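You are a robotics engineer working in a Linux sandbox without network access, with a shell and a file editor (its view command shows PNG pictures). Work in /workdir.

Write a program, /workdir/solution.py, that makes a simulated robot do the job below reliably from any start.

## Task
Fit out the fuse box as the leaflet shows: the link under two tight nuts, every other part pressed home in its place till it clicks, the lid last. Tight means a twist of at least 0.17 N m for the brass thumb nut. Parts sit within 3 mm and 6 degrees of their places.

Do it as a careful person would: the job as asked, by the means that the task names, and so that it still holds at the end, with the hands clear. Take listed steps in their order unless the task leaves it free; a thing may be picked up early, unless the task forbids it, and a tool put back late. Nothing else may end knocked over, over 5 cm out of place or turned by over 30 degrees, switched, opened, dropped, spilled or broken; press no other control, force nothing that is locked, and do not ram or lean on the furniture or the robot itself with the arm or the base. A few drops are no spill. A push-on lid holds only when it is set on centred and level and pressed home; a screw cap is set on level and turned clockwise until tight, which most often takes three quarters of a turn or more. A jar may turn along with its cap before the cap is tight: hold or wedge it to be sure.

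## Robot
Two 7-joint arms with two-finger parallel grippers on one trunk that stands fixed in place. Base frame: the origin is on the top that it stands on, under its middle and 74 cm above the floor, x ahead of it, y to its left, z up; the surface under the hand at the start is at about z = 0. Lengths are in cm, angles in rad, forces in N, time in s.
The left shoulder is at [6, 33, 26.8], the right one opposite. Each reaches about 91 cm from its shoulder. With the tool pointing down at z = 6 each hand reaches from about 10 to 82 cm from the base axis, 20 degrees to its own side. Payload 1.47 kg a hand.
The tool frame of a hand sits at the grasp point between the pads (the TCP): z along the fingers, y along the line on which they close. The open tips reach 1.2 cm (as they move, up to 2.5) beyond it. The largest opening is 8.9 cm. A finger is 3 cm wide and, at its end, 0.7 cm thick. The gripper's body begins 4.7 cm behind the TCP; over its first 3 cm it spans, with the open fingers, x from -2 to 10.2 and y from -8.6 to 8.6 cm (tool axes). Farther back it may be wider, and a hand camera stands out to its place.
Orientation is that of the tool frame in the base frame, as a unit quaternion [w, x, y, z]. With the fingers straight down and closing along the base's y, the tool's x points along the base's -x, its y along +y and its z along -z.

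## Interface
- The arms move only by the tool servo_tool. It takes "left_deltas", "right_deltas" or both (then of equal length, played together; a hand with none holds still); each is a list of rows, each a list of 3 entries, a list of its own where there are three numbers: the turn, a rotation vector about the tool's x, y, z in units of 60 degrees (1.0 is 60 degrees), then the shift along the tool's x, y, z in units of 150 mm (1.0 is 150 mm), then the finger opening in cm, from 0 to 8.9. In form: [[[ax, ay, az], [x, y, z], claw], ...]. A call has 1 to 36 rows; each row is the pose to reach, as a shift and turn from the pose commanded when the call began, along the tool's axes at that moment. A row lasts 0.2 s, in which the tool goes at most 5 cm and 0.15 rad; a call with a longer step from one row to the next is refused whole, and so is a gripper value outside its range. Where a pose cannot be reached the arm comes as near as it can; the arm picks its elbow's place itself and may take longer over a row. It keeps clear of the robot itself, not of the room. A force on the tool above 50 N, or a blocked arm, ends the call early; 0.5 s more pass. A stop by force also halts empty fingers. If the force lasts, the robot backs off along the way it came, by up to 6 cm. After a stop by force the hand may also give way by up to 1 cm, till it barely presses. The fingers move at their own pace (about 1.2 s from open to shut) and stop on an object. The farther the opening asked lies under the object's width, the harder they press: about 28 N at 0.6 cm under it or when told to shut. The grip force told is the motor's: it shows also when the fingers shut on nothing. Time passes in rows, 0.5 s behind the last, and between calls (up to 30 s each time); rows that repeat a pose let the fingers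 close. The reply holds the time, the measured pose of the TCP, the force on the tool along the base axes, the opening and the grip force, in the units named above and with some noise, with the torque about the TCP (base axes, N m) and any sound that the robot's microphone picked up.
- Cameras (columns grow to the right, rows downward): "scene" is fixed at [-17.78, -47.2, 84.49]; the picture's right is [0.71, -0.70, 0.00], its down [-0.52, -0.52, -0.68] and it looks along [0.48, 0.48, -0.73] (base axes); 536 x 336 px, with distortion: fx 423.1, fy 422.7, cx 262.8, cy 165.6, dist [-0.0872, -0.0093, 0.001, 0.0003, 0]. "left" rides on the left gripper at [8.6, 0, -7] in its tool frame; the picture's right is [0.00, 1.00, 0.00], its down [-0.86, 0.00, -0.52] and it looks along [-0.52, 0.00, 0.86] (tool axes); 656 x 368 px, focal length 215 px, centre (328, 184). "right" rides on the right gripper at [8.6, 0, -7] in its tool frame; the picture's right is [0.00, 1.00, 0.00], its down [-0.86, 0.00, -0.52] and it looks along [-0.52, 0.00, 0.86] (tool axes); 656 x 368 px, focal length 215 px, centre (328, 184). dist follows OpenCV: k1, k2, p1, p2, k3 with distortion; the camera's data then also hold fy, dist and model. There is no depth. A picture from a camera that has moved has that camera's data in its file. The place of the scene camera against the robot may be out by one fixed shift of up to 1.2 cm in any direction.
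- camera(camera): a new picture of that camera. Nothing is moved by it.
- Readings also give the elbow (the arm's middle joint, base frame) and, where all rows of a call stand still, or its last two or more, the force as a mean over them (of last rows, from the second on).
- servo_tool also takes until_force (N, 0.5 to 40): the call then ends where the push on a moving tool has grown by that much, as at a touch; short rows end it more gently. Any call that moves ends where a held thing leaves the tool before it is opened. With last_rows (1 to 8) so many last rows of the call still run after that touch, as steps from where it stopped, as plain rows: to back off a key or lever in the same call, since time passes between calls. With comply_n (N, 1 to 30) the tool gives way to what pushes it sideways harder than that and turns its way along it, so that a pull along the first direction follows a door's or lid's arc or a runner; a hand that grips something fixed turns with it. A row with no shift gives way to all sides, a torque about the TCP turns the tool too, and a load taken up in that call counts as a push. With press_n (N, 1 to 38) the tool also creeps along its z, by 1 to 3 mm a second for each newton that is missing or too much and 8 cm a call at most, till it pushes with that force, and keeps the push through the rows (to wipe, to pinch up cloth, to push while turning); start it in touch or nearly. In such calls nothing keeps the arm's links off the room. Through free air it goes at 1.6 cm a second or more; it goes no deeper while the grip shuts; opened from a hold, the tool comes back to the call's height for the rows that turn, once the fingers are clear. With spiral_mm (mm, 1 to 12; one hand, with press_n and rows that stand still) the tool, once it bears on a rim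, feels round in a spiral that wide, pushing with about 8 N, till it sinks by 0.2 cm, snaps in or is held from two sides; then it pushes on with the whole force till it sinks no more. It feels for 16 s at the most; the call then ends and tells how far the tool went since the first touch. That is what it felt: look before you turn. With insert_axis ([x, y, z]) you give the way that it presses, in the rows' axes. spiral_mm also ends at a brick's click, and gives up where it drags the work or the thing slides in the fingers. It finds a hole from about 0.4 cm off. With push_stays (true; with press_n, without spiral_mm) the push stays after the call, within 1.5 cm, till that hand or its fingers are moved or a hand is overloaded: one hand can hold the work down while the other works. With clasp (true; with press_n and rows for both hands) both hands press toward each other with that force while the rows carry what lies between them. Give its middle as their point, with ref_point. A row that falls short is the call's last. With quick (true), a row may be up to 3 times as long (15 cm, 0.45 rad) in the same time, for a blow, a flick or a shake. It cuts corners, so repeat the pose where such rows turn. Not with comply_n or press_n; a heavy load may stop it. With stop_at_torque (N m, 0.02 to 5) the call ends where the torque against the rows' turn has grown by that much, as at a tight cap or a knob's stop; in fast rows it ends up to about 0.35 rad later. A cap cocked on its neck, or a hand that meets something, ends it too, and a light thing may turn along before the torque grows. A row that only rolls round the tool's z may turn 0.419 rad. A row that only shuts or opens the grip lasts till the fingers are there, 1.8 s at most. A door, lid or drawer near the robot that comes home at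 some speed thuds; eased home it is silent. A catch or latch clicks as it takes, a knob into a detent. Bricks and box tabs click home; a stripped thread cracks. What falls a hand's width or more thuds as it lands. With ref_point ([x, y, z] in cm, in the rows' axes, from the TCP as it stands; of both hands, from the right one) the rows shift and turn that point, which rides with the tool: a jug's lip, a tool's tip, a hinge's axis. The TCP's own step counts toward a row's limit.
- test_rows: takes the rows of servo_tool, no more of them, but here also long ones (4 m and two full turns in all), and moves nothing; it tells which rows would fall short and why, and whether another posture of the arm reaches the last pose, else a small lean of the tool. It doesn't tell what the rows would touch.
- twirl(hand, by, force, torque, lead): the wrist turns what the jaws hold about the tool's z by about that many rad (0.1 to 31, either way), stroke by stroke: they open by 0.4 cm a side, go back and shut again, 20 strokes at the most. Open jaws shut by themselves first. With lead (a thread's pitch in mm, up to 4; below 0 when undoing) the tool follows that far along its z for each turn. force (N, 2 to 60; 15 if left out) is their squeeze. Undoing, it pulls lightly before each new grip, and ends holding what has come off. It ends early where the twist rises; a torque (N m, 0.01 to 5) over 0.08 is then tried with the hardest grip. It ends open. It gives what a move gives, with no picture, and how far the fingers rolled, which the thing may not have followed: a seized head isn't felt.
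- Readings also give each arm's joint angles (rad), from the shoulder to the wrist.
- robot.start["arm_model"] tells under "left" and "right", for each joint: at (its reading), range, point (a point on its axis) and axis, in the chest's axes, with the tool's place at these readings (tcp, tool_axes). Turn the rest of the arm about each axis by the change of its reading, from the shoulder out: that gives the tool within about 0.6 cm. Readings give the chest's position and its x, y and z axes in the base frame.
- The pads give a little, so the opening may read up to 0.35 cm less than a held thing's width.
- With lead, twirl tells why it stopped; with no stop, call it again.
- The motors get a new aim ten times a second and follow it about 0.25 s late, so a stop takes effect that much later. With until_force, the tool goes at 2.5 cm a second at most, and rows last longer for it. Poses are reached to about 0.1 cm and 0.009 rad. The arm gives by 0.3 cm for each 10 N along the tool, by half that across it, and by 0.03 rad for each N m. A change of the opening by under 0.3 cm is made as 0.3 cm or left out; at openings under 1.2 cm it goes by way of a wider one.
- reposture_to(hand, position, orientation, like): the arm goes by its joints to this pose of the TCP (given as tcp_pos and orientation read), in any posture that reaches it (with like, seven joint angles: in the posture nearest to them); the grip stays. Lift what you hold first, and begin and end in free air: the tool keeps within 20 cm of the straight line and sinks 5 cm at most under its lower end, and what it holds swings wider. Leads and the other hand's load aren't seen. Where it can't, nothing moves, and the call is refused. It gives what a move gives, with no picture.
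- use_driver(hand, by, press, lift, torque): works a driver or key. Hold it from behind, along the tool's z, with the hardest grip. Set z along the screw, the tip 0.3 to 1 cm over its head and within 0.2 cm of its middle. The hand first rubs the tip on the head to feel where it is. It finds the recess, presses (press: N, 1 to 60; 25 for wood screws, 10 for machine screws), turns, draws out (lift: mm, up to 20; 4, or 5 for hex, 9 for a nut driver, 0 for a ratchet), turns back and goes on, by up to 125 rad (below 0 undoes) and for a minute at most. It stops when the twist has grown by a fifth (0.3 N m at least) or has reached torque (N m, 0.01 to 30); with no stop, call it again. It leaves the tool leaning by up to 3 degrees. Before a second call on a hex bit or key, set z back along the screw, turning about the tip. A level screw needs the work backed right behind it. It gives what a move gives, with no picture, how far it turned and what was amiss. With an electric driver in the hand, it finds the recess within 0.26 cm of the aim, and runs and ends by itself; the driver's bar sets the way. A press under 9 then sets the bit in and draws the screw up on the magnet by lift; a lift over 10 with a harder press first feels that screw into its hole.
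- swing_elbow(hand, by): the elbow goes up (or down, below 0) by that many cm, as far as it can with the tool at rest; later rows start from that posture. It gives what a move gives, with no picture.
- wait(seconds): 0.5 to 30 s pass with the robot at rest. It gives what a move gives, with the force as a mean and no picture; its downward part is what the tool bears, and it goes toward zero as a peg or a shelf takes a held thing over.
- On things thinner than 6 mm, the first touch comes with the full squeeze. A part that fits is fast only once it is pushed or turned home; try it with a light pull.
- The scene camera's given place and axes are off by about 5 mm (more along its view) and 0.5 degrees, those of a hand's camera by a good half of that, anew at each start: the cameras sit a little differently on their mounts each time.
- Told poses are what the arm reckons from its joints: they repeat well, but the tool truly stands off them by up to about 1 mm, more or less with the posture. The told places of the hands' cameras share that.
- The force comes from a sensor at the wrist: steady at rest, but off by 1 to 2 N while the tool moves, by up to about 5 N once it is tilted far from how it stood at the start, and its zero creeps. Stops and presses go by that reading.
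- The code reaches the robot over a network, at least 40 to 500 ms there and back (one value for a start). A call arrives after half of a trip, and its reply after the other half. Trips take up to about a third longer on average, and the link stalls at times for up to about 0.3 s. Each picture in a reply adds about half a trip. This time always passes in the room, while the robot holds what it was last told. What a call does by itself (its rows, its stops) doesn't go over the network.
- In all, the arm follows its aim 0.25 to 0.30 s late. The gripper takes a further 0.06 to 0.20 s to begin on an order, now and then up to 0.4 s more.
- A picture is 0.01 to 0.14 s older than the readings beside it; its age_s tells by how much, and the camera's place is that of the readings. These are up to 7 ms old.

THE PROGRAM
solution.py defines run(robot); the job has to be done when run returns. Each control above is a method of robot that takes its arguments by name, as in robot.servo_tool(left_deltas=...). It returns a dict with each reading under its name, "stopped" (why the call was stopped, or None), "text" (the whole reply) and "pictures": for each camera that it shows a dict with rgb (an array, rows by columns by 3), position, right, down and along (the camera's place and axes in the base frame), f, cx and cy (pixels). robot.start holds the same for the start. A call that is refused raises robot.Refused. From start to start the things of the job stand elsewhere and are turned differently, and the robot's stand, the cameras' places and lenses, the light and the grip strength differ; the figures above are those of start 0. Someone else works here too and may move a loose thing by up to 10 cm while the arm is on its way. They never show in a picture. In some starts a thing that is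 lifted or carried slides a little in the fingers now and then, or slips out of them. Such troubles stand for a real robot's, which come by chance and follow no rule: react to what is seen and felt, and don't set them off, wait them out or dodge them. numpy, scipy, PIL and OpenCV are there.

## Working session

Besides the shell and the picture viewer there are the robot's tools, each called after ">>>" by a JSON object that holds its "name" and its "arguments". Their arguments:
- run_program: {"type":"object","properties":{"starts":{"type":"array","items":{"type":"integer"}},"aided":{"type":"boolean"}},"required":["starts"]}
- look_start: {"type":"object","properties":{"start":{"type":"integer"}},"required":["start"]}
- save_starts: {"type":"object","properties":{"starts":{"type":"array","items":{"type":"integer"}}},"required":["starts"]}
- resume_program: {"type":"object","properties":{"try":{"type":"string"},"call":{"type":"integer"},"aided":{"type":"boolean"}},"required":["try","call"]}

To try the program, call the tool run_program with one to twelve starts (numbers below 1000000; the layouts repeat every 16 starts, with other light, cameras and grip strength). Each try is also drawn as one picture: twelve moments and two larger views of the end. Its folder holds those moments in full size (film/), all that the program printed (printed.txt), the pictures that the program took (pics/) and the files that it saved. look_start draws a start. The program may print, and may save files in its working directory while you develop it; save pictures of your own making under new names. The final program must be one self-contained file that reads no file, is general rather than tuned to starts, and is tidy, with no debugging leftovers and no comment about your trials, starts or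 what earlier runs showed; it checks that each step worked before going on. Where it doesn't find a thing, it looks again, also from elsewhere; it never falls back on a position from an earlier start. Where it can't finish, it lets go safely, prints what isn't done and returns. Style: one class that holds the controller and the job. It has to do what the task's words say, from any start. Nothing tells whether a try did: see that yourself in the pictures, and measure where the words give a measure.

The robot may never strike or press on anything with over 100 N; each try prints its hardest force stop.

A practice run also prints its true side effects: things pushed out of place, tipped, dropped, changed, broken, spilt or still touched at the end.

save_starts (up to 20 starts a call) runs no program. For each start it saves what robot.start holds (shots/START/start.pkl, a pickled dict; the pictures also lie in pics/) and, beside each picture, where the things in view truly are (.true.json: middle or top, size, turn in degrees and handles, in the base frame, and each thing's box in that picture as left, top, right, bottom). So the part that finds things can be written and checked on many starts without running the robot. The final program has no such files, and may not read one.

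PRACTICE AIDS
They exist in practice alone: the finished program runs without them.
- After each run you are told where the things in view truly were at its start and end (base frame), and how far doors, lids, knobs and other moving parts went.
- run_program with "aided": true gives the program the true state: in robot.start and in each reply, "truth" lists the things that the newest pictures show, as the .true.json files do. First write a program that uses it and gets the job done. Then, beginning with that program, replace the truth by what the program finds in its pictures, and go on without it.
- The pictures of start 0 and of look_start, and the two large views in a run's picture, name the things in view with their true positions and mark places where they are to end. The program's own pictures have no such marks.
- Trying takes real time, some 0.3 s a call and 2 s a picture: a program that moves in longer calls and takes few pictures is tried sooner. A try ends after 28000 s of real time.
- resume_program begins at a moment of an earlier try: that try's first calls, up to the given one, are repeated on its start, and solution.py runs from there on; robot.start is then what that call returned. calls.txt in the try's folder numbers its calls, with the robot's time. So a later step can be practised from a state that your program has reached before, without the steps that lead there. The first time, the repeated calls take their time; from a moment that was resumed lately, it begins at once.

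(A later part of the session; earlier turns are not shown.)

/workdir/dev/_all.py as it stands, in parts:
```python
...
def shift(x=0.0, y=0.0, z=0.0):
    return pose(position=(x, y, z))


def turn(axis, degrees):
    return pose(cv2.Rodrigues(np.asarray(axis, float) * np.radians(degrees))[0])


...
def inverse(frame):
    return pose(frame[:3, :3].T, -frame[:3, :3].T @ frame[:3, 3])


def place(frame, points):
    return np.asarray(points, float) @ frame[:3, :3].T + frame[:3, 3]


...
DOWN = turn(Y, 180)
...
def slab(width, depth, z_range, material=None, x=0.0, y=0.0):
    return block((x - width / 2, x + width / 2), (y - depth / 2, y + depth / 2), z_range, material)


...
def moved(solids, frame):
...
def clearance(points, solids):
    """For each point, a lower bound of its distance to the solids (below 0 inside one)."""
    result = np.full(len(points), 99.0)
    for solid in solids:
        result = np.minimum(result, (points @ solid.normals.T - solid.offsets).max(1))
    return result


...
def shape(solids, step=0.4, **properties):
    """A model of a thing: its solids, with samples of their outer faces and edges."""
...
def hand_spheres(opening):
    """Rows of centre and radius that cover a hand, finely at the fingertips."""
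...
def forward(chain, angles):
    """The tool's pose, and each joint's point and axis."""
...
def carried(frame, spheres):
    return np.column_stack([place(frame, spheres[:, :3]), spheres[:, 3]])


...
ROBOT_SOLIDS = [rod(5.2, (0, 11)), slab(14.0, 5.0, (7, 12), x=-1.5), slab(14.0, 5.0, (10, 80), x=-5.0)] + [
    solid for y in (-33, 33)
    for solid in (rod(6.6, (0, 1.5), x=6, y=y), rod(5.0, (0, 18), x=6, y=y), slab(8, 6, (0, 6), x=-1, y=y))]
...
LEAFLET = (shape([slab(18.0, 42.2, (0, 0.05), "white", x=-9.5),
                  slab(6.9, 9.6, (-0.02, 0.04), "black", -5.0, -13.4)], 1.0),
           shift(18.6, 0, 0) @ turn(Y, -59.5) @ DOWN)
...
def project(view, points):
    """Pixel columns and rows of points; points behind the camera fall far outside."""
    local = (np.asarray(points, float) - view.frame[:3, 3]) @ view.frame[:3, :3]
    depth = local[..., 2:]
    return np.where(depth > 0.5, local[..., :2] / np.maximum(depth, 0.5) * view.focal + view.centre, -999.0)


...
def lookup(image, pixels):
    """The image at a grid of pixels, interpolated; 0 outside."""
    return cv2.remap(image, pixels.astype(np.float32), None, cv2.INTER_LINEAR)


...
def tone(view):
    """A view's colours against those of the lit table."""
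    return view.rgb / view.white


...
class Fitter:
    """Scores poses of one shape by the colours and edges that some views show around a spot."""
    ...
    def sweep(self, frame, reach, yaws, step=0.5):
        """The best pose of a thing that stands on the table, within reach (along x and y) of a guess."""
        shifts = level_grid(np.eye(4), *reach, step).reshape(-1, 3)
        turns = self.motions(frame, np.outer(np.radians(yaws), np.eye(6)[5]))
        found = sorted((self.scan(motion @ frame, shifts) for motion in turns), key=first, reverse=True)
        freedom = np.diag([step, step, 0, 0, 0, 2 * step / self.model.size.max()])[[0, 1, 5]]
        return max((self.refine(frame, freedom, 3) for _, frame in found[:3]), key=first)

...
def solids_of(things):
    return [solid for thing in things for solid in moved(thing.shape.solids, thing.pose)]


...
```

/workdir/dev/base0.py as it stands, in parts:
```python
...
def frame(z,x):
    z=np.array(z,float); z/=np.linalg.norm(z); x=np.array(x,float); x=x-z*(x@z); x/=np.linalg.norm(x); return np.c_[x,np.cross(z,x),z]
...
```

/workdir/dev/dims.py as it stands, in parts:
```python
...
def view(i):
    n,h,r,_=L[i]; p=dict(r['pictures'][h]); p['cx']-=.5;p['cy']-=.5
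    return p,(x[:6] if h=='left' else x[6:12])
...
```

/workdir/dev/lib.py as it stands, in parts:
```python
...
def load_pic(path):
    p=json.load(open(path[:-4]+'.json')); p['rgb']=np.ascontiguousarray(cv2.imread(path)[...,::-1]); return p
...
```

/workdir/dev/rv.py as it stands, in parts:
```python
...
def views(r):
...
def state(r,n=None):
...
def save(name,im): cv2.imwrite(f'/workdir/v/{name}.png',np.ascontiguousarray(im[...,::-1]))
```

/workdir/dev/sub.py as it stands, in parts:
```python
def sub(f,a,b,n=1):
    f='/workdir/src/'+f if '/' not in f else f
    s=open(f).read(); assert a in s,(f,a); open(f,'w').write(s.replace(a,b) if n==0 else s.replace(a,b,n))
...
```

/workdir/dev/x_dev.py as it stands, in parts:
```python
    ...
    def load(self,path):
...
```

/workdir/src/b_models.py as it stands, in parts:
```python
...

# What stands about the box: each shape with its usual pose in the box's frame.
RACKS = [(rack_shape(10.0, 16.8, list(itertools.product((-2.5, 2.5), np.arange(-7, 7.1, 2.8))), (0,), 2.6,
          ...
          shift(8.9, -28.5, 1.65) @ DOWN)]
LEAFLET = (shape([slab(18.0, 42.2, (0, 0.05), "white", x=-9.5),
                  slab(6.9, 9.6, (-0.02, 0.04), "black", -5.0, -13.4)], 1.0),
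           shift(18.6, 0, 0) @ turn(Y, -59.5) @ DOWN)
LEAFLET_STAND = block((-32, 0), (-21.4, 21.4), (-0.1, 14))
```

```bash
cd /workdir && cat > /tmp/a.py <<'E'
from rv import *
j=state('055_start141')
q=np.array([0.335, 0.356, 0.005, 2.063, -0.188, 0.639, 0.988])
T=forward(j.chains['right'],q)[0]; print(T)
sp=carried(T,hand_spheres(4.1)); L=j.fixtures[-1]
c=clearance(sp[:,:3],[L])-sp[:,3]
for i in np.argsort(c)[:5]: print(c[i],sp[i],hand_spheres(4.1)[i])
print(L.corners)
p=load_pic('runs/055_start141/pics/096_scene.png'); print({k:v for k,v in p.items() if k!='rgb'})
K=np.array([[p['f'],0,p['cx']],[0,p.get('fy',p['f']),p['cy']],[0,0,1]]); R=np.array([p['right'],p['down'],p['along']])
k=3
im=cv2.resize(p['rgb'],None,fx=k,fy=k,interpolation=cv2.INTER_CUBIC)
def pr(P): return cv2.projectPoints((np.atleast_2d(P)-p['position'])@R.T,np.zeros(3),np.zeros(3),K,np.array(p.get('dist',[0]*5),float))[0][:,0]*k
for a,b in [(i,(i+1)%4) for i in range(4)]+[(4+i,4+(i+1)%4) for i in range(4)]+[(i,4+i) for i in range(4)]:
    cv2.polylines(im,[pr(np.linspace(L.corners[a],L.corners[b],10)).astype(np.int32)],False,(255,0,255),1)
for s in sp[sp[:,3]>0]:
    d=np.linalg.norm(s[:3]-p['position']); cv2.circle(im,tuple(pr(s[:3])[0].astype(int).tolist()),int(s[3]/d*p['f']*k),(0,255,0),1)
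r=cv2.imread('runs/055_start141/pics/097_right.png')[...,::-1]
im[-368:,:656]=r
save('a',im)
E
./py /tmp/a.py
```

```text
[[  0.868  -0.481   0.123  56.817]
 [ -0.476  -0.876  -0.073 -16.698]
 [  0.143   0.005  -0.99    8.005]
 [  0.      0.      0.      1.   ]]
6.791516076630583 [ 58.884 -10.921  14.706   1.8  ] [ 0.    -6.025 -6.8    1.8  ]
7.311514643594812 [ 57.201 -11.112  24.312   2.   ] [  0.   -5.  -16.5   2. ]
7.946355213007044 [ 56.492 -14.179  18.388   3.9  ] [  0.   -2.  -10.5   3.9]
8.864678172216733 [ 51.016 -13.457  17.656   2.4  ] [ -5.2   0.  -10.5   2.4]
8.92102185044116 [ 58.599 -12.351  11.666   1.1  ] [ 0.    -4.65  -3.722  1.1  ]
[[69.965 -2.317 27.652]
 [53.724 -2.336  0.08 ]
 [53.674 40.464  0.08 ]
 [69.915 40.483 27.652]
 [82.114 -2.303 20.496]
 [65.873 -2.322 -7.076]
 [65.823 40.478 -7.076]
 [82.064 40.497 20.496]]
{'position': [10.42, -86.05, 47.33], 'right': [0.9308, -0.3655, 0.0], 'down': [-0.1466, -0.3735, -0.916], 'along': [0.3348, 0.8526, -0.4012], 'f': 388.9, 'cx': 262.8, 'cy': 165.6, 'fy': 388.5, 'dist': [-0.0872, -0.0093, 0.001, 0.0003, 0], 'model': 'radial', 'age_s': 0.045}
```

View /workdir/v/a.png

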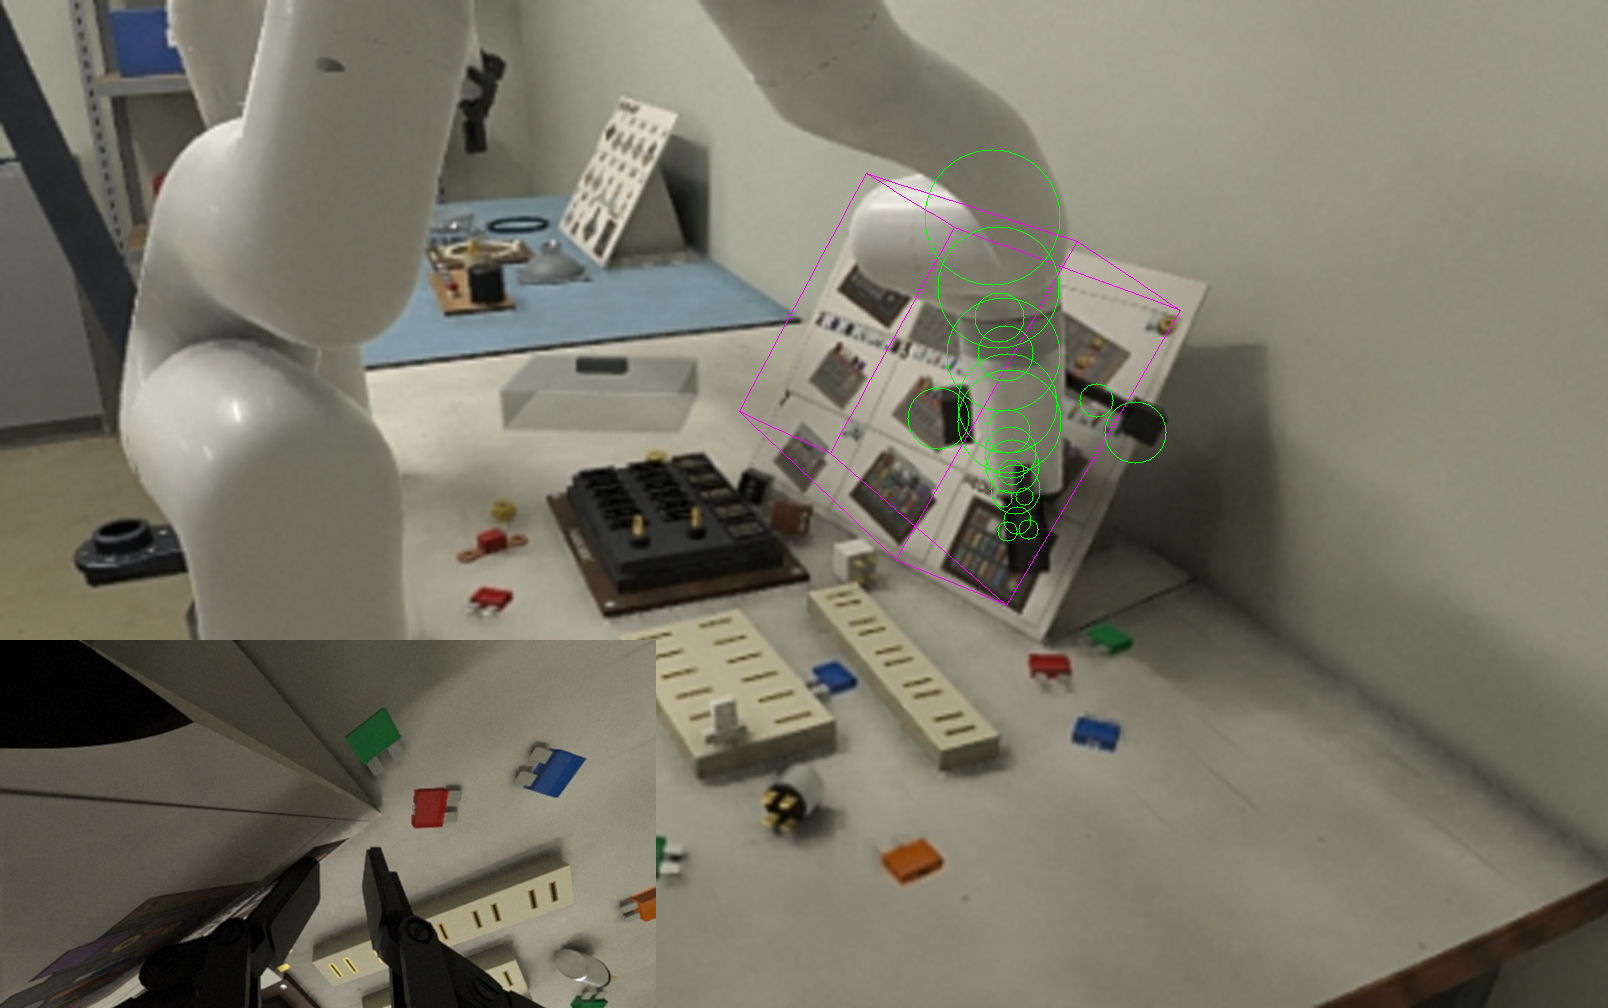

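```bash
cd /workdir
cat > /tmp/a.py <<'E'
from rv import *
import os
rows=[]
for d in sorted(glob.glob('runs/0*_start*')):
    fs=sorted(glob.glob(d+'/state_*.pkl'))
    if not fs or not os.path.exists(d+'/views.pkl') or int(fs[0][-8:-4])>80: continue
    s=pickle.load(open(fs[0],'rb'))
    n=int(d.split('start')[1])
    L=[f for f in s['fixtures'] if abs(f.corners[:,2].max()-27.6)<1]
    if not L: continue
    c=place(inverse(s['box']),L[0].corners)
    rows.append((n%16,d[5:],(c[1]+c[2])[:2]/2,np.degrees(np.arctan2(*(c[2]-c[1])[:2])),s['box'][:2,3], os.path.exists(d+'/pics')))
for r in sorted(rows,key=lambda r:r[0]): print(r[0],r[1],r[2].round(1),round(r[3],1),r[4].round(0),r[5])
E
./py /tmp/a.py; df -h /workdir | tail -1; free -m
```

```text
0 014_start0 [18.6 -0. ] 0.0 [35.  3.] True
0 038_start80 [18.6  0. ] -0.0 [35.  3.] True
1 026_start17 [17.3 -2.6] 2.0 [25.  8.] True
1 027_start33 [17.3 -2.6] 1.9 [25.  8.] True
1 032_start65 [17.3 -2.6] 2.0 [25.  8.] True
1 038_start81 [17.3 -2.7] 1.9 [25.  8.] True
1 044_start97 [17.4 -2.7] 1.9 [25.  8.] True
2 026_start18 [18.6 -0.1] -0.0 [35. 13.] True
2 027_start34 [18.6  0. ] -0.0 [35. 13.] True
2 032_start66 [18.6 -0.1] -0.1 [35. 13.] True
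2 038_start82 [18.6 -0. ] -0.2 [35. 13.] True
2 043_start98 [18.6 -0. ] -0.1 [35. 13.] True
3 028_start51 [18.6 -0. ] -0.1 [35. 13.] True
3 031_start67 [18.7  0.1] -0.0 [35. 13.] True
3 044_start99 [18.6 -0.1] -0.0 [35. 13.] True
4 027_start36 [18.6 -0. ] 0.0 [ 35. -17.] True
4 032_start68 [18.6 -0. ] -0.1 [ 35. -17.] True
4 038_start84 [18.6 -0. ] 0.0 [ 35. -17.] True
4 044_start100 [18.6 -0. ] 0.1 [ 35. -17.] True
5 028_start53 [18.5 -7.9] -0.3 [35.  3.] True
5 044_start101 [18.5 -7.9] -0.1 [35.  3.] True
6 028_start54 [17.4  2.5] 3.7 [ 35. -27.] True
6 044_start102 [17.4  2.5] 3.7 [ 35. -27.] True
6 050_start118 [17.4  2.5] 3.5 [ 35. -27.] True
7 028_start55 [18.6 -0. ] 0.0 [35. 23.] True
7 043_start103 [18.6 -0. ] 0.0 [35. 23.] True
7 050_start119 [18.6 -0. ] -0.1 [35. 23.] True
8 031_start56 [18.6  0. ] 0.0 [30.  3.] True
8 044_start104 [18.6  0. ] -0.0 [30.  3.] True
9 027_start41 [18.1 14.4] -2.3 [35.  8.] True
9 032_start73 [18.1 14.4] -2.2 [35.  8.] True
9 038_start89 [18.1 14.4] -2.1 [35.  8.] True
9 043_start105 [17.8 14.4] -2.9 [35.  8.] True
9 050_start121 [17.5  0.7] -2.1 [35.  8.] True
10 031_start58 [18.6  0. ] -0.0 [35. 13.] True
10 032_start74 [18.6 -0. ] -0.0 [35. 13.] True
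10 050_start122 [18.6 -0.1] 0.0 [35. 13.] True
11 027_start43 [17.7 -3.8] -2.5 [35. -2.] True
11 032_start75 [17.7 -3.8] -2.5 [35. -2.] True
11 038_start91 [17.7 -3.8] -2.4 [35. -2.] True
11 050_start123 [17.7 -3.7] -2.5 [35. -2.] True
12 027_start44 [18.6 -0. ] 0.1 [35. 13.] True
12 032_start76 [18.6 -0. ] -0.1 [35. 13.] True
12 038_start92 [18.6 -0.1] 0.0 [35. 13.] True
12 050_start124 [18.6 -0. ] 0.1 [35. 13.] True
13 031_start61 [18.6 -3.2] 0.1 [35.  8.] True
13 044_start109 [18.7 -3.2] -0.0 [35.  8.] True
13 050_start125 [18.6 -3.2] -0.0 [35.  8.] True
13 054_start141 [18.7 -3.2] -0.0 [35.  8.] True
13 055_start141 [18.7 11.2] -0.3 [35.  8.] True
14 031_start62 [16.9  7.4] 1.8 [35. 13.] True
14 032_start78 [16.9  7.4] 1.7 [35. 13.] True
14 038_start94 [16.9  7.4] 1.8 [35. 13.] True
14 050_start126 [16.9  7.4] 1.7 [35. 13.] True
15 031_start63 [18.6 -0. ] -0.0 [35. 13.] True
15 044_start111 [18.5  0. ] -0.1 [35. 13.] True
/dev/vda        252G  9.3G   72G  12% /
               total        used        free      shared  buff/cache   available
Mem:            3984         394        3225          13         626        3590
Swap:              0           0           0
```

```bash
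cd /workdir && cat > /tmp/a.py <<'E'
from rv import *
ims=[]
for run in ('050_start124','050_start119','044_start104'):
    j=state(run,80); vs=[v for v in views(run) if v.n<60]
    F=j.box@LEAFLET[1]
    xs=np.arange(-36,3,0.08); ys=np.arange(26,-26,-0.08)
    P=place(F,np.stack(np.broadcast_arrays(xs[:,None],ys[None,:],0*xs[:,None]),-1).reshape(-1,3))
    acc=np.zeros((len(xs),len(ys),3)); W=np.zeros((len(xs),len(ys)))
    for v in vs:
        px=project(v,P).reshape(len(xs),len(ys),2).astype(np.float32)
        w=cv2.remap(v.open,px,None,cv2.INTER_LINEAR)
        ray=v.frame[:3,3]-P; d=np.linalg.norm(ray,axis=1); c=np.maximum(0,-(ray@F[:3,2])/d)
        w=w*((c/d*30)**6).reshape(w.shape)
        acc+=cv2.remap(np.sqrt(tone(v)).astype(np.float32),px,None,cv2.INTER_LINEAR)*w[...,None]; W+=w
    im=(acc/np.maximum(W,1e-12)[...,None]*230).clip(0,255).astype(np.uint8)
    for x in range(-35,3,5): cv2.putText(im,str(x),(0,int((x+36)/0.08)+4),0,0.4,(255,0,0),1)
    for y in range(-25,26,5): cv2.putText(im,str(y),(int((26-y)/0.08)-6,im.shape[0]-3),0,0.4,(255,0,0),1); 
    ims.append(im)
print(F, vs[0].__dict__.keys())
ims.append(ims[0]*0)
save('a',np.vstack([np.hstack(ims[:2]),np.hstack(ims[2:])]))
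E
./py /tmp/a.py
```

```text
[[-0.508  0.001  0.862 48.569]
 [ 0.001  1.    -0.001  2.931]
 [-0.862  0.    -0.508  0.045]
 [ 0.     0.     0.     1.   ]] dict_keys(['hand', 'tool', 'opening', 'told', 'frame', 'focal', 'centre', 'white', 'n', 'truth', 'rgb', 'file', 'maps', 'open'])
```

View /workdir/v/a.png

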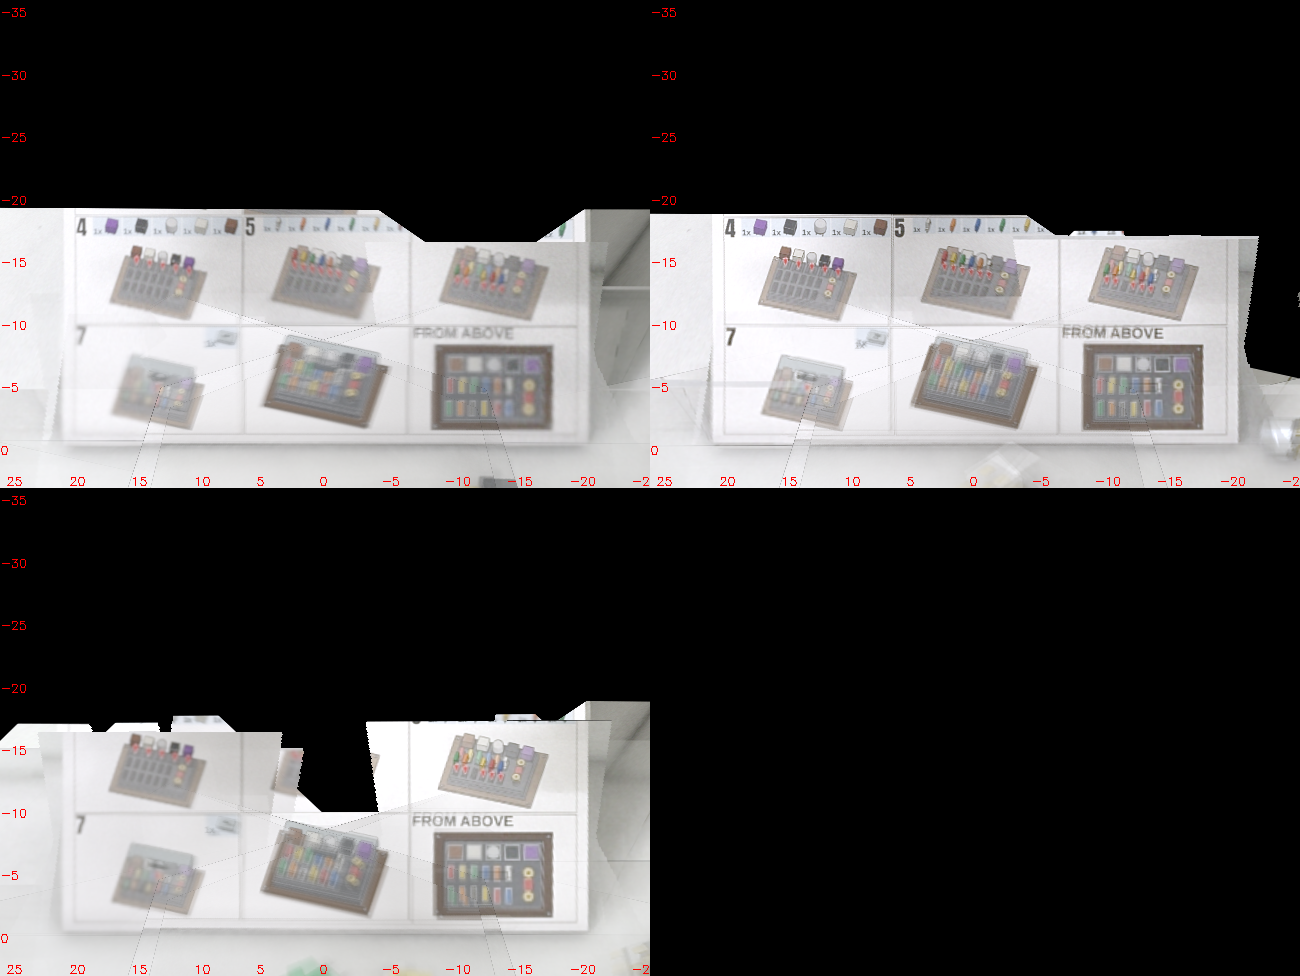

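```bash
cd /workdir && cat > /tmp/a.py <<'E'
from rv import *
import os
from multiprocessing import Pool
def pic(w,d,m,x,y,a): return moved([slab(w,d,(-0.02,0.04),m)],shift(x,y)@turn(Z,a))[0]
sheet=slab(18.0, 42.2, (0, 0.05), "white", x=-9.5); above=pic(6.9,9.6,"black",-5.0,-13.4,0)
V={'old':[sheet,above],
   'two':[sheet,above,pic(5.6,8.8,"black",-5.2,0,-12)],
   'two+':[sheet,above,pic(5.6,8.8,"black",-5.2,0,12)],
   'six':[sheet,above,pic(5.6,8.8,"black",-5.2,0,-12)]+[pic(4.6,7.2,None,x,y,-12) for x,y in((-4.4,13.3),(-13,13.4),(-13,0),(-13,-13.8))]}
M={k:shape(v,1.0) for k,v in V.items()}
def one(d):
    run=d[5:]; j=state(run,80); vs=[v for v in views(run) if v.n<=int(sorted(glob.glob(d+'/state_*.pkl'))[0][-8:-4])]
    known=j.fixtures[:-1]+j.markings+ROBOT_SOLIDS+solids_of(j.racks)
    guess=j.box@LEAFLET[1]; out=f"{int(d.split('start')[1])%16:2d} {run:13s}"
    for sel in (vs[:2],vs[2:14:2]+vs[14:]):
      for k,model in M.items():
        points = place(guess, model.edges[:, :3])
        shown = [lookup(view.open, project(view, points)[None])[0] @ (1 / np.linalg.norm(points - view.frame[:3, 3], axis=1)) for view in sel]
        f = Fitter(model, [sel[i] for i in np.argsort(shown)[-5:]], known, place(guess, model.middle))
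        s,F=f.sweep(guess,(5,15),range(-15,16,3),0.7)
        alt=max(f.sweep(F@shift(y=y),(1.4,2.8),(-3,0,3),0.7)[0] for y in(-13.5,13.5))
        out+=f" |{k} {place(inverse(j.box),F[:3,3])[1]:5.1f} {s:5.0f} {s-alt:5.0f}"
      out+=' ||'
    return out
ds=[d for d in sorted(glob.glob('runs/0*_start*')) if glob.glob(d+'/state_*.pkl') and os.path.exists(d+'/views.pkl') and int(sorted(glob.glob(d+'/state_*.pkl'))[0][-8:-4])<80 and d[5:8]>'037']
with Pool(3) as p:
    for r in sorted(p.map(one,ds)): print(r)
E
nproc; time ./py /tmp/a.py
```

```text
2
 0 038_start80   |old   0.4    51    53 |two   0.4    52    79 |two+   0.3    57    82 |six   0.3    64    78 || |old   0.0   176   160 |two  -0.0   164   158 |two+  -0.0   201   206 |six   0.0   210   198 ||
 1 038_start81   |old  -3.2   -27     6 |two  -2.9   -25    68 |two+  -2.8   -10    84 |six  -2.8    -7    84 || |old  -2.6    88   113 |two  -2.7    93   170 |two+  -2.7   152   207 |six  -2.7   154   211 ||
 1 044_start97   |old  -3.0   -25     3 |two  -3.5   -45    21 |two+  -3.5   -46    22 |six  -2.4    -6    77 || |old  -2.6   155   110 |two  -2.7   100   126 |two+  -2.6   171   182 |six  -2.7   125   141 ||
 2 038_start82   |old  13.2    35    -0 |two  -0.3    40    42 |two+  -0.4    58    60 |six  -0.3    54    44 || |old  -0.0   185    40 |two  -0.0   209    98 |two+   0.0   248   122 |six  -0.1   229   121 ||
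 2 043_start98   |old   0.1    52    18 |two   0.2    52    43 |two+   0.1    68    66 |six   0.2    55    53 || |old   0.0   211   167 |two   0.0   241   184 |two+  -0.0   273   227 |six  -0.0   246   212 ||
 3 044_start99   |old   0.2    32    27 |two   0.2    32    59 |two+   0.1    41    68 |six   0.0    43    59 || |old  -0.1   204    96 |two  -0.2   214   152 |two+  -0.1   252   199 |six  -0.1   242   199 ||
 4 038_start84   |old  -0.2    51    57 |two  -0.2    50    41 |two+  -0.1    73    63 |six  -0.2    68    42 || |old  -0.0   133   128 |two  -0.1   135   129 |two+  -0.1   211   208 |six  -0.2   172   163 ||
 4 044_start100  |old  -0.1    60    72 |two  -0.1    65    50 |two+  -0.1    85    71 |six  -0.1    81    50 || |old  -0.1   223   206 |two  -0.1   256   227 |two+  -0.0   362   339 |six  -0.1   296   251 ||
 5 044_start101  |old  -8.4    36    53 |two  -8.5    40    68 |two+  -8.5    46    72 |six  -8.5    56    74 || |old  -7.9    82   124 |two  -7.9    71   142 |two+  -7.9   120   189 |six  -7.9   109   154 ||
 6 044_start102  |old   2.0    15    21 |two   2.9    20    28 |two+   2.9    43    52 |six   2.9    36    32 || |old   2.5   113   139 |two   2.5   116    94 |two+   2.5   165   140 |six   2.5   146   107 ||
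 6 050_start118  |old   2.7     2    20 |two   2.5     7    20 |two+   2.8    25    39 |six   3.0    24    27 || |old   2.6    65    83 |two   2.5   104   152 |two+   2.5   137   195 |six   2.5   132   163 ||
 7 043_start103  |old  -0.3    65    25 |two  -0.6    63    52 |two+  -0.3    89    74 |six  -0.6    74    55 || |old  -0.0   231    64 |two  -0.0   239   118 |two+   0.0   233   131 |six  -0.0   279   184 ||
 7 050_start119  |old   0.1    66    43 |two   0.1    64    48 |two+   0.1    97    82 |six   0.1    74    59 || |old  -0.0   228    88 |two  -0.0   248   150 |two+  -0.1   303   216 |six  -0.1   229   209 ||
 8 044_start104  |old   0.1    20    60 |two   0.1    21    85 |two+   0.1    23    24 |six   0.1    53   102 || |old  -0.0    88   102 |two   0.0    91   159 |two+   0.0   133   188 |six   0.0   142   190 ||
 9 038_start89   |old   0.8    31    26 |two   0.8    34    52 |two+   0.8    50    62 |six   0.8    47    33 || |old  14.6   -51  -130 |two   0.7   108   164 |two+   0.7   181   227 |six   0.7   140   168 ||
 9 043_start105  |old   0.9    17    15 |two   1.0    22    41 |two+   0.9    29    63 |six   0.8    41    34 || |old  12.6   -23    11 |two   0.7   100   171 |two+   0.7   125   186 |six   0.7   132   185 ||
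 9 050_start121  |old   1.0    21    17 |two   0.9    34    40 |two+   0.9    50    71 |six   0.9    48    65 || |old   0.6    96   113 |two   0.7   131   189 |two+   0.6   187   220 |six   0.6   148   191 ||
10 050_start122  |old  -0.3     1    17 |two  -0.3     4    54 |two+  -0.3    19    68 |six  -0.3    28    64 || |old  -0.1   128    78 |two  -0.2   146   144 |two+  -0.1   204   203 |six  -0.0   219   217 ||
11 038_start91   |old  -3.8    51    68 |two  -3.8    52    94 |two+  -3.8    61    96 |six  -3.8    67    87 || |old  -3.7   108   142 |two  -3.7   124   182 |two+  -3.8   233   278 |six  -3.8   154   196 ||
11 050_start123  |old  -3.6    54    77 |two  -3.6    54    96 |two+  -3.6    63   103 |six  -3.6    73    98 || |old  -3.7   130   161 |two  -3.8   125   160 |two+  -3.8   161   202 |six  -3.8   165   191 ||
12 038_start92   |old  -0.4    29    20 |two  -0.4    29    60 |two+  -0.4    48    77 |six  -0.4    43    67 || |old  -0.1   136    83 |two  -0.1   166   158 |two+  -0.1   185   180 |six  -0.1   186   189 ||
12 050_start124  |old   0.0    34    24 |two   0.0    39    68 |two+   0.1    57    80 |six   0.0    53    72 || |old  -0.0   164    91 |two  -0.0   177   143 |two+   0.0   257   226 |six  -0.2   214   203 ||
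13 044_start109  |old  -3.1    37    29 |two  -3.3    47    63 |two+  -3.3    53    66 |six  -3.3    53    63 || |old  -3.2    61    71 |two  -3.3    70   140 |two+  -3.2    74   152 |six  -3.2    94   142 ||
13 050_start125  |old  -2.9    30    50 |two  -2.9    33    68 |two+  -2.9    30    64 |six  -2.9    46    76 || |old  11.1   -38   -77 |two  -3.2    76   153 |two+  -3.2   115   193 |six  -3.2   146   174 ||
13 054_start141  |old  -3.1    52    46 |two  -3.1    54    75 |two+  -3.1    63    85 |six  -3.1    66    76 || |old   8.8    14   -13 |two  -3.2   122   165 |two+  -3.2   160   207 |six  -3.2   156   186 ||
13 055_start141  |old  -3.1    54    48 |two  -3.1    55    70 |two+  -3.1    64    80 |six  -3.1    68    73 || |old  11.1    28   -99 |two  -3.2   136   178 |two+  -3.2   178   228 |six  -3.1   168   194 ||
14 038_start94   |old   7.3    38    21 |two   7.2    45    51 |two+   7.4    69    74 |six   7.2    62    60 || |old   7.5   287   168 |two   7.5   292   206 |two+   7.5   343   241 |six   7.5   262   197 ||
14 050_start126  |old   7.5    47    25 |two   7.5    51    57 |two+   7.6    77    80 |six   7.5    62    63 || |old   7.5   266   186 |two   7.5   279   231 |two+   7.5   347   284 |six   7.5   244   251 ||
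15 044_start111  |old  14.1    29   -17 |two   0.3    48    52 |two+   0.3    65    66 |six   0.3    60    56 || |old   0.0   156    92 |two  -0.0   188   159 |two+   0.0   258   215 |six   0.0   227   215 ||
real	6m1.059s
user	11m6.405s
sys	0m6.049s
```

```bash
cd /workdir && cat dev/sub.py; cat > /tmp/e.py <<'E'
from sub import sub
sub('src/b_models.py','''LEAFLET = (shape([slab(18.0, 42.2, (0, 0.05), "white", x=-9.5),
                  slab(6.9, 9.6, (-0.02, 0.04), "black", -5.0, -13.4)], 1.0),
           shift(18.6, 0, 0) @ turn(Y, -59.5) @ DOWN)
''','''LEAFLET = (shape([slab(18.0, 42.2, (0, 0.05), "white", x=-9.5), drawing(-5.0, -13.4, 6.9, 9.6, 0, "black"),
                  drawing(-5.2, 0.0, 5.6, 8.8, 12, "black"), drawing(-4.4, 13.3), drawing(-13.0, 13.4),
                  drawing(-13.0, 0.0), drawing(-13.0, -13.8)], 1.0),
           shift(18.6, 0, 0) @ turn(Y, -59.5) @ DOWN)
''')
sub('src/b_models.py','''# What stands about the box''','''def drawing(x, y, height=4.6, width=7.2, angle=12, material=None):
    """The outline of one of the leaflet's pictures."""
    return moved([slab(height, width, (-0.02, 0.04), material)], shift(x, y) @ turn(Z, angle))[0]


# What stands about the box''')
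E
./py /tmp/e.py; cat runs/047_start119/printed.txt; grep -l "stopped on its way" runs/0[3-5]*/printed.txt runs/0[3-5]*/log.txt; grep -h -B1 "STOPPED" runs/0[45]*/log.txt | cut -c1-200 | head -40
```

```text
def sub(f,a,b,n=1):
    f='/workdir/src/'+f if '/' not in f else f
    s=open(f).read(); assert a in s,(f,a); open(f,'w').write(s.replace(a,b) if n==0 else s.replace(a,b,n))
def cut(f,a,b,new):
    f='/workdir/src/'+f if '/' not in f else f
    s=open(f).read(); i=s.index(a); k=s.index(b,i) if b else len(s); open(f,'w').write(s[:i]+new+s[k:])
Setback: the nut has left the left hand.
The nut has stopped a stroke at a twist of 0.22 N m.
The nut has stopped a stroke at a twist of 0.22 N m.
Setback: the green fuse has left the right hand.
Setback: the right arm has stopped on its way.
Setback: no green fuse is to be seen.
Setback: no green fuse is to be seen.
Setback: no green fuse is to be seen.
Setback: no green fuse is to be seen.
Setback: no green fuse is to be seen.
Setback: no green fuse is to be seen.
Setback: no green fuse is to be seen.
Setback: no green fuse is to be seen.
Setback: no green fuse is to be seen.
Setback: no green fuse is to be seen.
Setback: no green fuse is to be seen.
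Setback: no green fuse is to be seen.
Setback: no green fuse is to be seen.
Setback: no green fuse is to be seen.
Setback: no green fuse is to be seen.
Setback: no green fuse is to be seen.
Setback: no green fuse is to be seen.
Setback: no green fuse is to be seen.
Setback: no green fuse is to be seen.
Setback: no green fuse is to be seen.
Not done: green fuse, lid.
runs/047_start119/printed.txt
runs/053_start141/printed.txt
runs/055_start141/printed.txt
runs/032_start74/log.txt
runs/032_start76/log.txt
[238 t625] lower 3 1.20 [-0.3  0.  -0.4] None stopped in row 6 
[239 t625] STOPPED servo_tool stopped in row 2 (right hand): it sank and bears again, or is held from two sides; the commanded pose is now the measured one
--
[941 t2173] closed 3.36 [-0.5 -0.9 -0.5] 28.40
[943 t2175] STOPPED reposture_to stopped (right hand): the held thing left the tool; the commanded pose is now the measured one
--
[1054 t2407] closed 2.87 [-1.3 -0.5  1.4] 27.60
[1055 t2407] STOPPED servo_tool stopped in row 5 (right hand): the held thing left the tool; the commanded pose is now the measured one
--
[110 t224] lower 3 1.25 [-0.5 -0.1 -0.3] None stopped in row 5 
[111 t224] STOPPED servo_tool stopped in row 2 (left hand): it sank and bears again, or is held from two sides; the commanded pose is now the measured one
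--
[446 t1234] lower 3 1.10 [-0.2 -0.8 -0.2] None stopped in row 6 
[447 t1234] STOPPED servo_tool stopped in row 2 (left hand): it sank and bears again, or is held from two sides; the commanded pose is now the measured one
--
[112 t229] lower 3 1.16 [ 0.1 -0.7  0.1] None stopped in row 6 
[113 t229] STOPPED servo_tool stopped in row 2 (right hand): it sank and bears again, or is held from two sides; the commanded pose is now the measured one
--
[452 t1114] lower 3 0.85 [0.  0.4 0.8] None stopped in row 5 
[453 t1114] STOPPED servo_tool stopped in row 2 (left hand): it sank and bears again, or is held from two sides; the commanded pose is now the measured one
--
[79 t192] lower 3 1.38 [-0.4  0.   0.3] None stopped in row 5 
[80 t192] STOPPED servo_tool stopped in row 2 (left hand): it sank and bears again, or is held from two sides; the commanded pose is now the measured one
--
[108 t243] lower 3 1.20 [-0.1  0.1  0. ] None stopped in row 5 
[109 t243] STOPPED servo_tool stopped in row 2 (left hand): it sank and bears again, or is held from two sides; the commanded pose is now the measured one
--
[689 t1522] lower 3 1.45 [-0.3  0.7 -0.3] None stopped in row 3 
[690 t1522] STOPPED servo_tool stopped in row 2 (left hand): it sank and bears again, or is held from two sides; the commanded pose is now the measured one
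--
[113 t244] lower 3 1.11 [-0.2 -0.2 -0.4] None stopped in row 6 
[114 t244] STOPPED servo_tool stopped in row 2 (right hand): it sank and bears again, or is held from two sides; the commanded pose is now the measured one
--
[112 t279] lower 3 0.59 [ 1.3 -0.5 -2. ] None stopped in row 6 
[113 t279] STOPPED servo_tool stopped in row 2 (left hand): it sank and bears again, or is held from two sides; the commanded pose is now the measured one
--
[108 t244] lower 3 1.16 [-0.5  0.5  0.4] None stopped in row 5 
[109 t244] STOPPED servo_tool stopped in row 2 (left hand): it sank and bears again, or is held from two sides; the commanded pose is now the measured one
--
[437 t1162] closed 2.81 [-2.9  1.   1.1] 27.80
```

View /workdir/runs/047_start119/film.png

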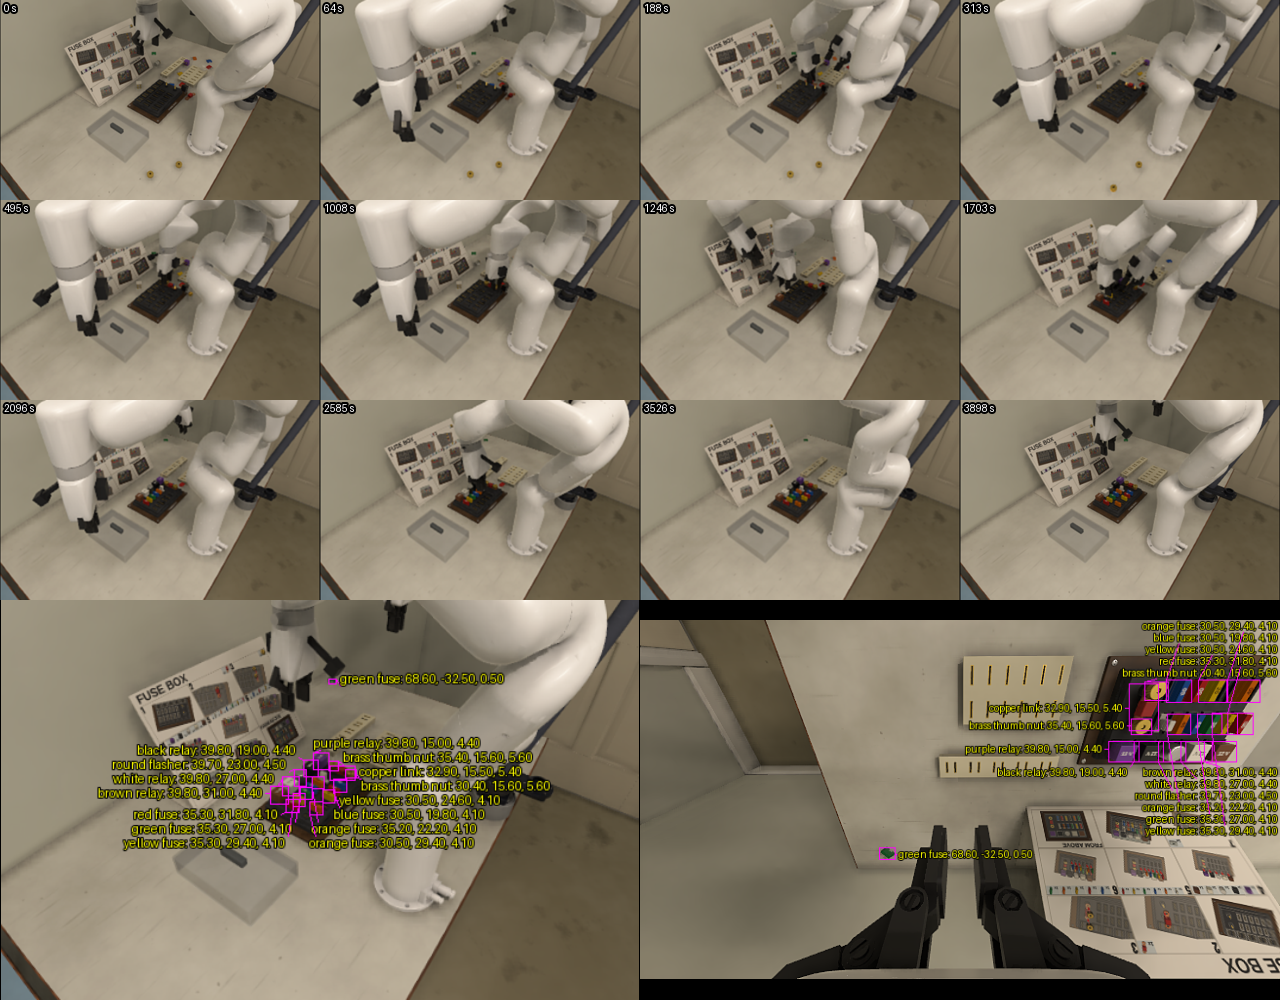

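```bash
cd /workdir && grep -h "STOPPED" runs/0[2-5]*/log.txt | sed -E 's/^\[[0-9]+ t[0-9]+\] //; s/row [0-9]+/row/; s/(left|right) hand/hand/' | cut -c1-150 | sort | uniq -c | sort -rn; grep -B3 "stopped on its way" runs/032_start7[46]/log.txt | cut -c1-260; grep -H "passed its limit" runs/0[3-5]*/log.txt | cut -c1-110
```

```text
     41 STOPPED servo_tool stopped in row (hand): it sank and bears again, or is held from two sides; the commanded pose is now the measured one
     17 STOPPED twirl the grip shut on nothing
     17 STOPPED reposture_to stopped (hand): the held thing left the tool; the commanded pose is now the measured one
     14 STOPPED servo_tool stopped in row (hand): the held thing left the tool; the commanded pose is now the measured one
      7 STOPPED twirl the jaws are shut, and hold nothing
      4 STOPPED reposture_to stopped (hand): the force on the tool passed its limit at 50 N (the readings are from after the stop); the commanded pose is now 
      2 STOPPED servo_tool stopped in row (hand): the force on the tool passed its limit at 50 N (the readings are from after the stop); the commanded pose is
      1 STOPPED reposture_to stopped (hand): the force on the tool passed its limit at 63 N (the readings are from after the stop); the commanded pose is now 
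      1 STOPPED reposture_to stopped (hand): the force on the tool passed its limit at 55 N (the readings are from after the stop); the commanded pose is now 
runs/032_start74/log.txt-[859 t1938] closed 2.89 [-0.4 -0.2 -0.1] 28.10
runs/032_start74/log.txt-[863 t1945] aside red fuse [19.68 -6.9   0.64] [ 0.31  0.   -0.95] [0.21 2.15]
runs/032_start74/log.txt-[866 t1948] STOPPED reposture_to stopped (left hand): the force on the tool passed its limit at 50 N (the readings are from after the stop); the commanded pose is now the measured one
runs/032_start74/log.txt:[866 t1950] SETBACK the left arm has stopped on its way
--
runs/032_start76/log.txt-[368 t1044] closed 4.00 [-1.  -0.7  0.5] 27.10
runs/032_start76/log.txt-[369 t1046] REFUSED reposture_to it found no way there; nothing moved right [31.97749308100568, -23.972828681233604, 28.001018895776017]
runs/032_start76/log.txt-[371 t1050] STOPPED reposture_to stopped (right hand): the force on the tool passed its limit at 63 N (the readings are from after the stop); the commanded pose is now the measured one
runs/032_start76/log.txt:[371 t1052] SETBACK the right arm has stopped on its way
runs/032_start76/log.txt-[373 t1053] STOPPED reposture_to stopped (right hand): the force on the tool passed its limit at 50 N (the readings are from after the stop); the commanded pose is now the measured one
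runs/032_start76/log.txt:[373 t1055] SETBACK the right arm has stopped on its way
runs/032_start76/log.txt-[376 t1059] STOPPED reposture_to stopped (right hand): the force on the tool passed its limit at 55 N (the readings are from after the stop); the commanded pose is now the measured one
runs/032_start76/log.txt:[376 t1060] SETBACK the right arm has stopped on its way
runs/032_start76/log.txt-[378 t1062] STOPPED reposture_to stopped (right hand): the force on the tool passed its limit at 50 N (the readings are from after the stop); the commanded pose is now the measured one
runs/032_start76/log.txt:[378 t1064] SETBACK the right arm has stopped on its way
runs/032_start74/log.txt:[866 t1948] STOPPED reposture_to stopped (left hand): the force on the tool passed it
runs/032_start76/log.txt:[371 t1050] STOPPED reposture_to stopped (right hand): the force on the tool passed i
runs/032_start76/log.txt:[373 t1053] STOPPED reposture_to stopped (right hand): the force on the tool passed i
runs/032_start76/log.txt:[376 t1059] STOPPED reposture_to stopped (right hand): the force on the tool passed i
runs/032_start76/log.txt:[378 t1062] STOPPED reposture_to stopped (right hand): the force on the tool passed i
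runs/032_start78/log.txt:[934 t2083] STOPPED servo_tool stopped in row 8 (left hand): the force on the tool pa
runs/055_start141/log.txt:[74 t191] STOPPED reposture_to stopped (right hand): the force on the tool passed it
```

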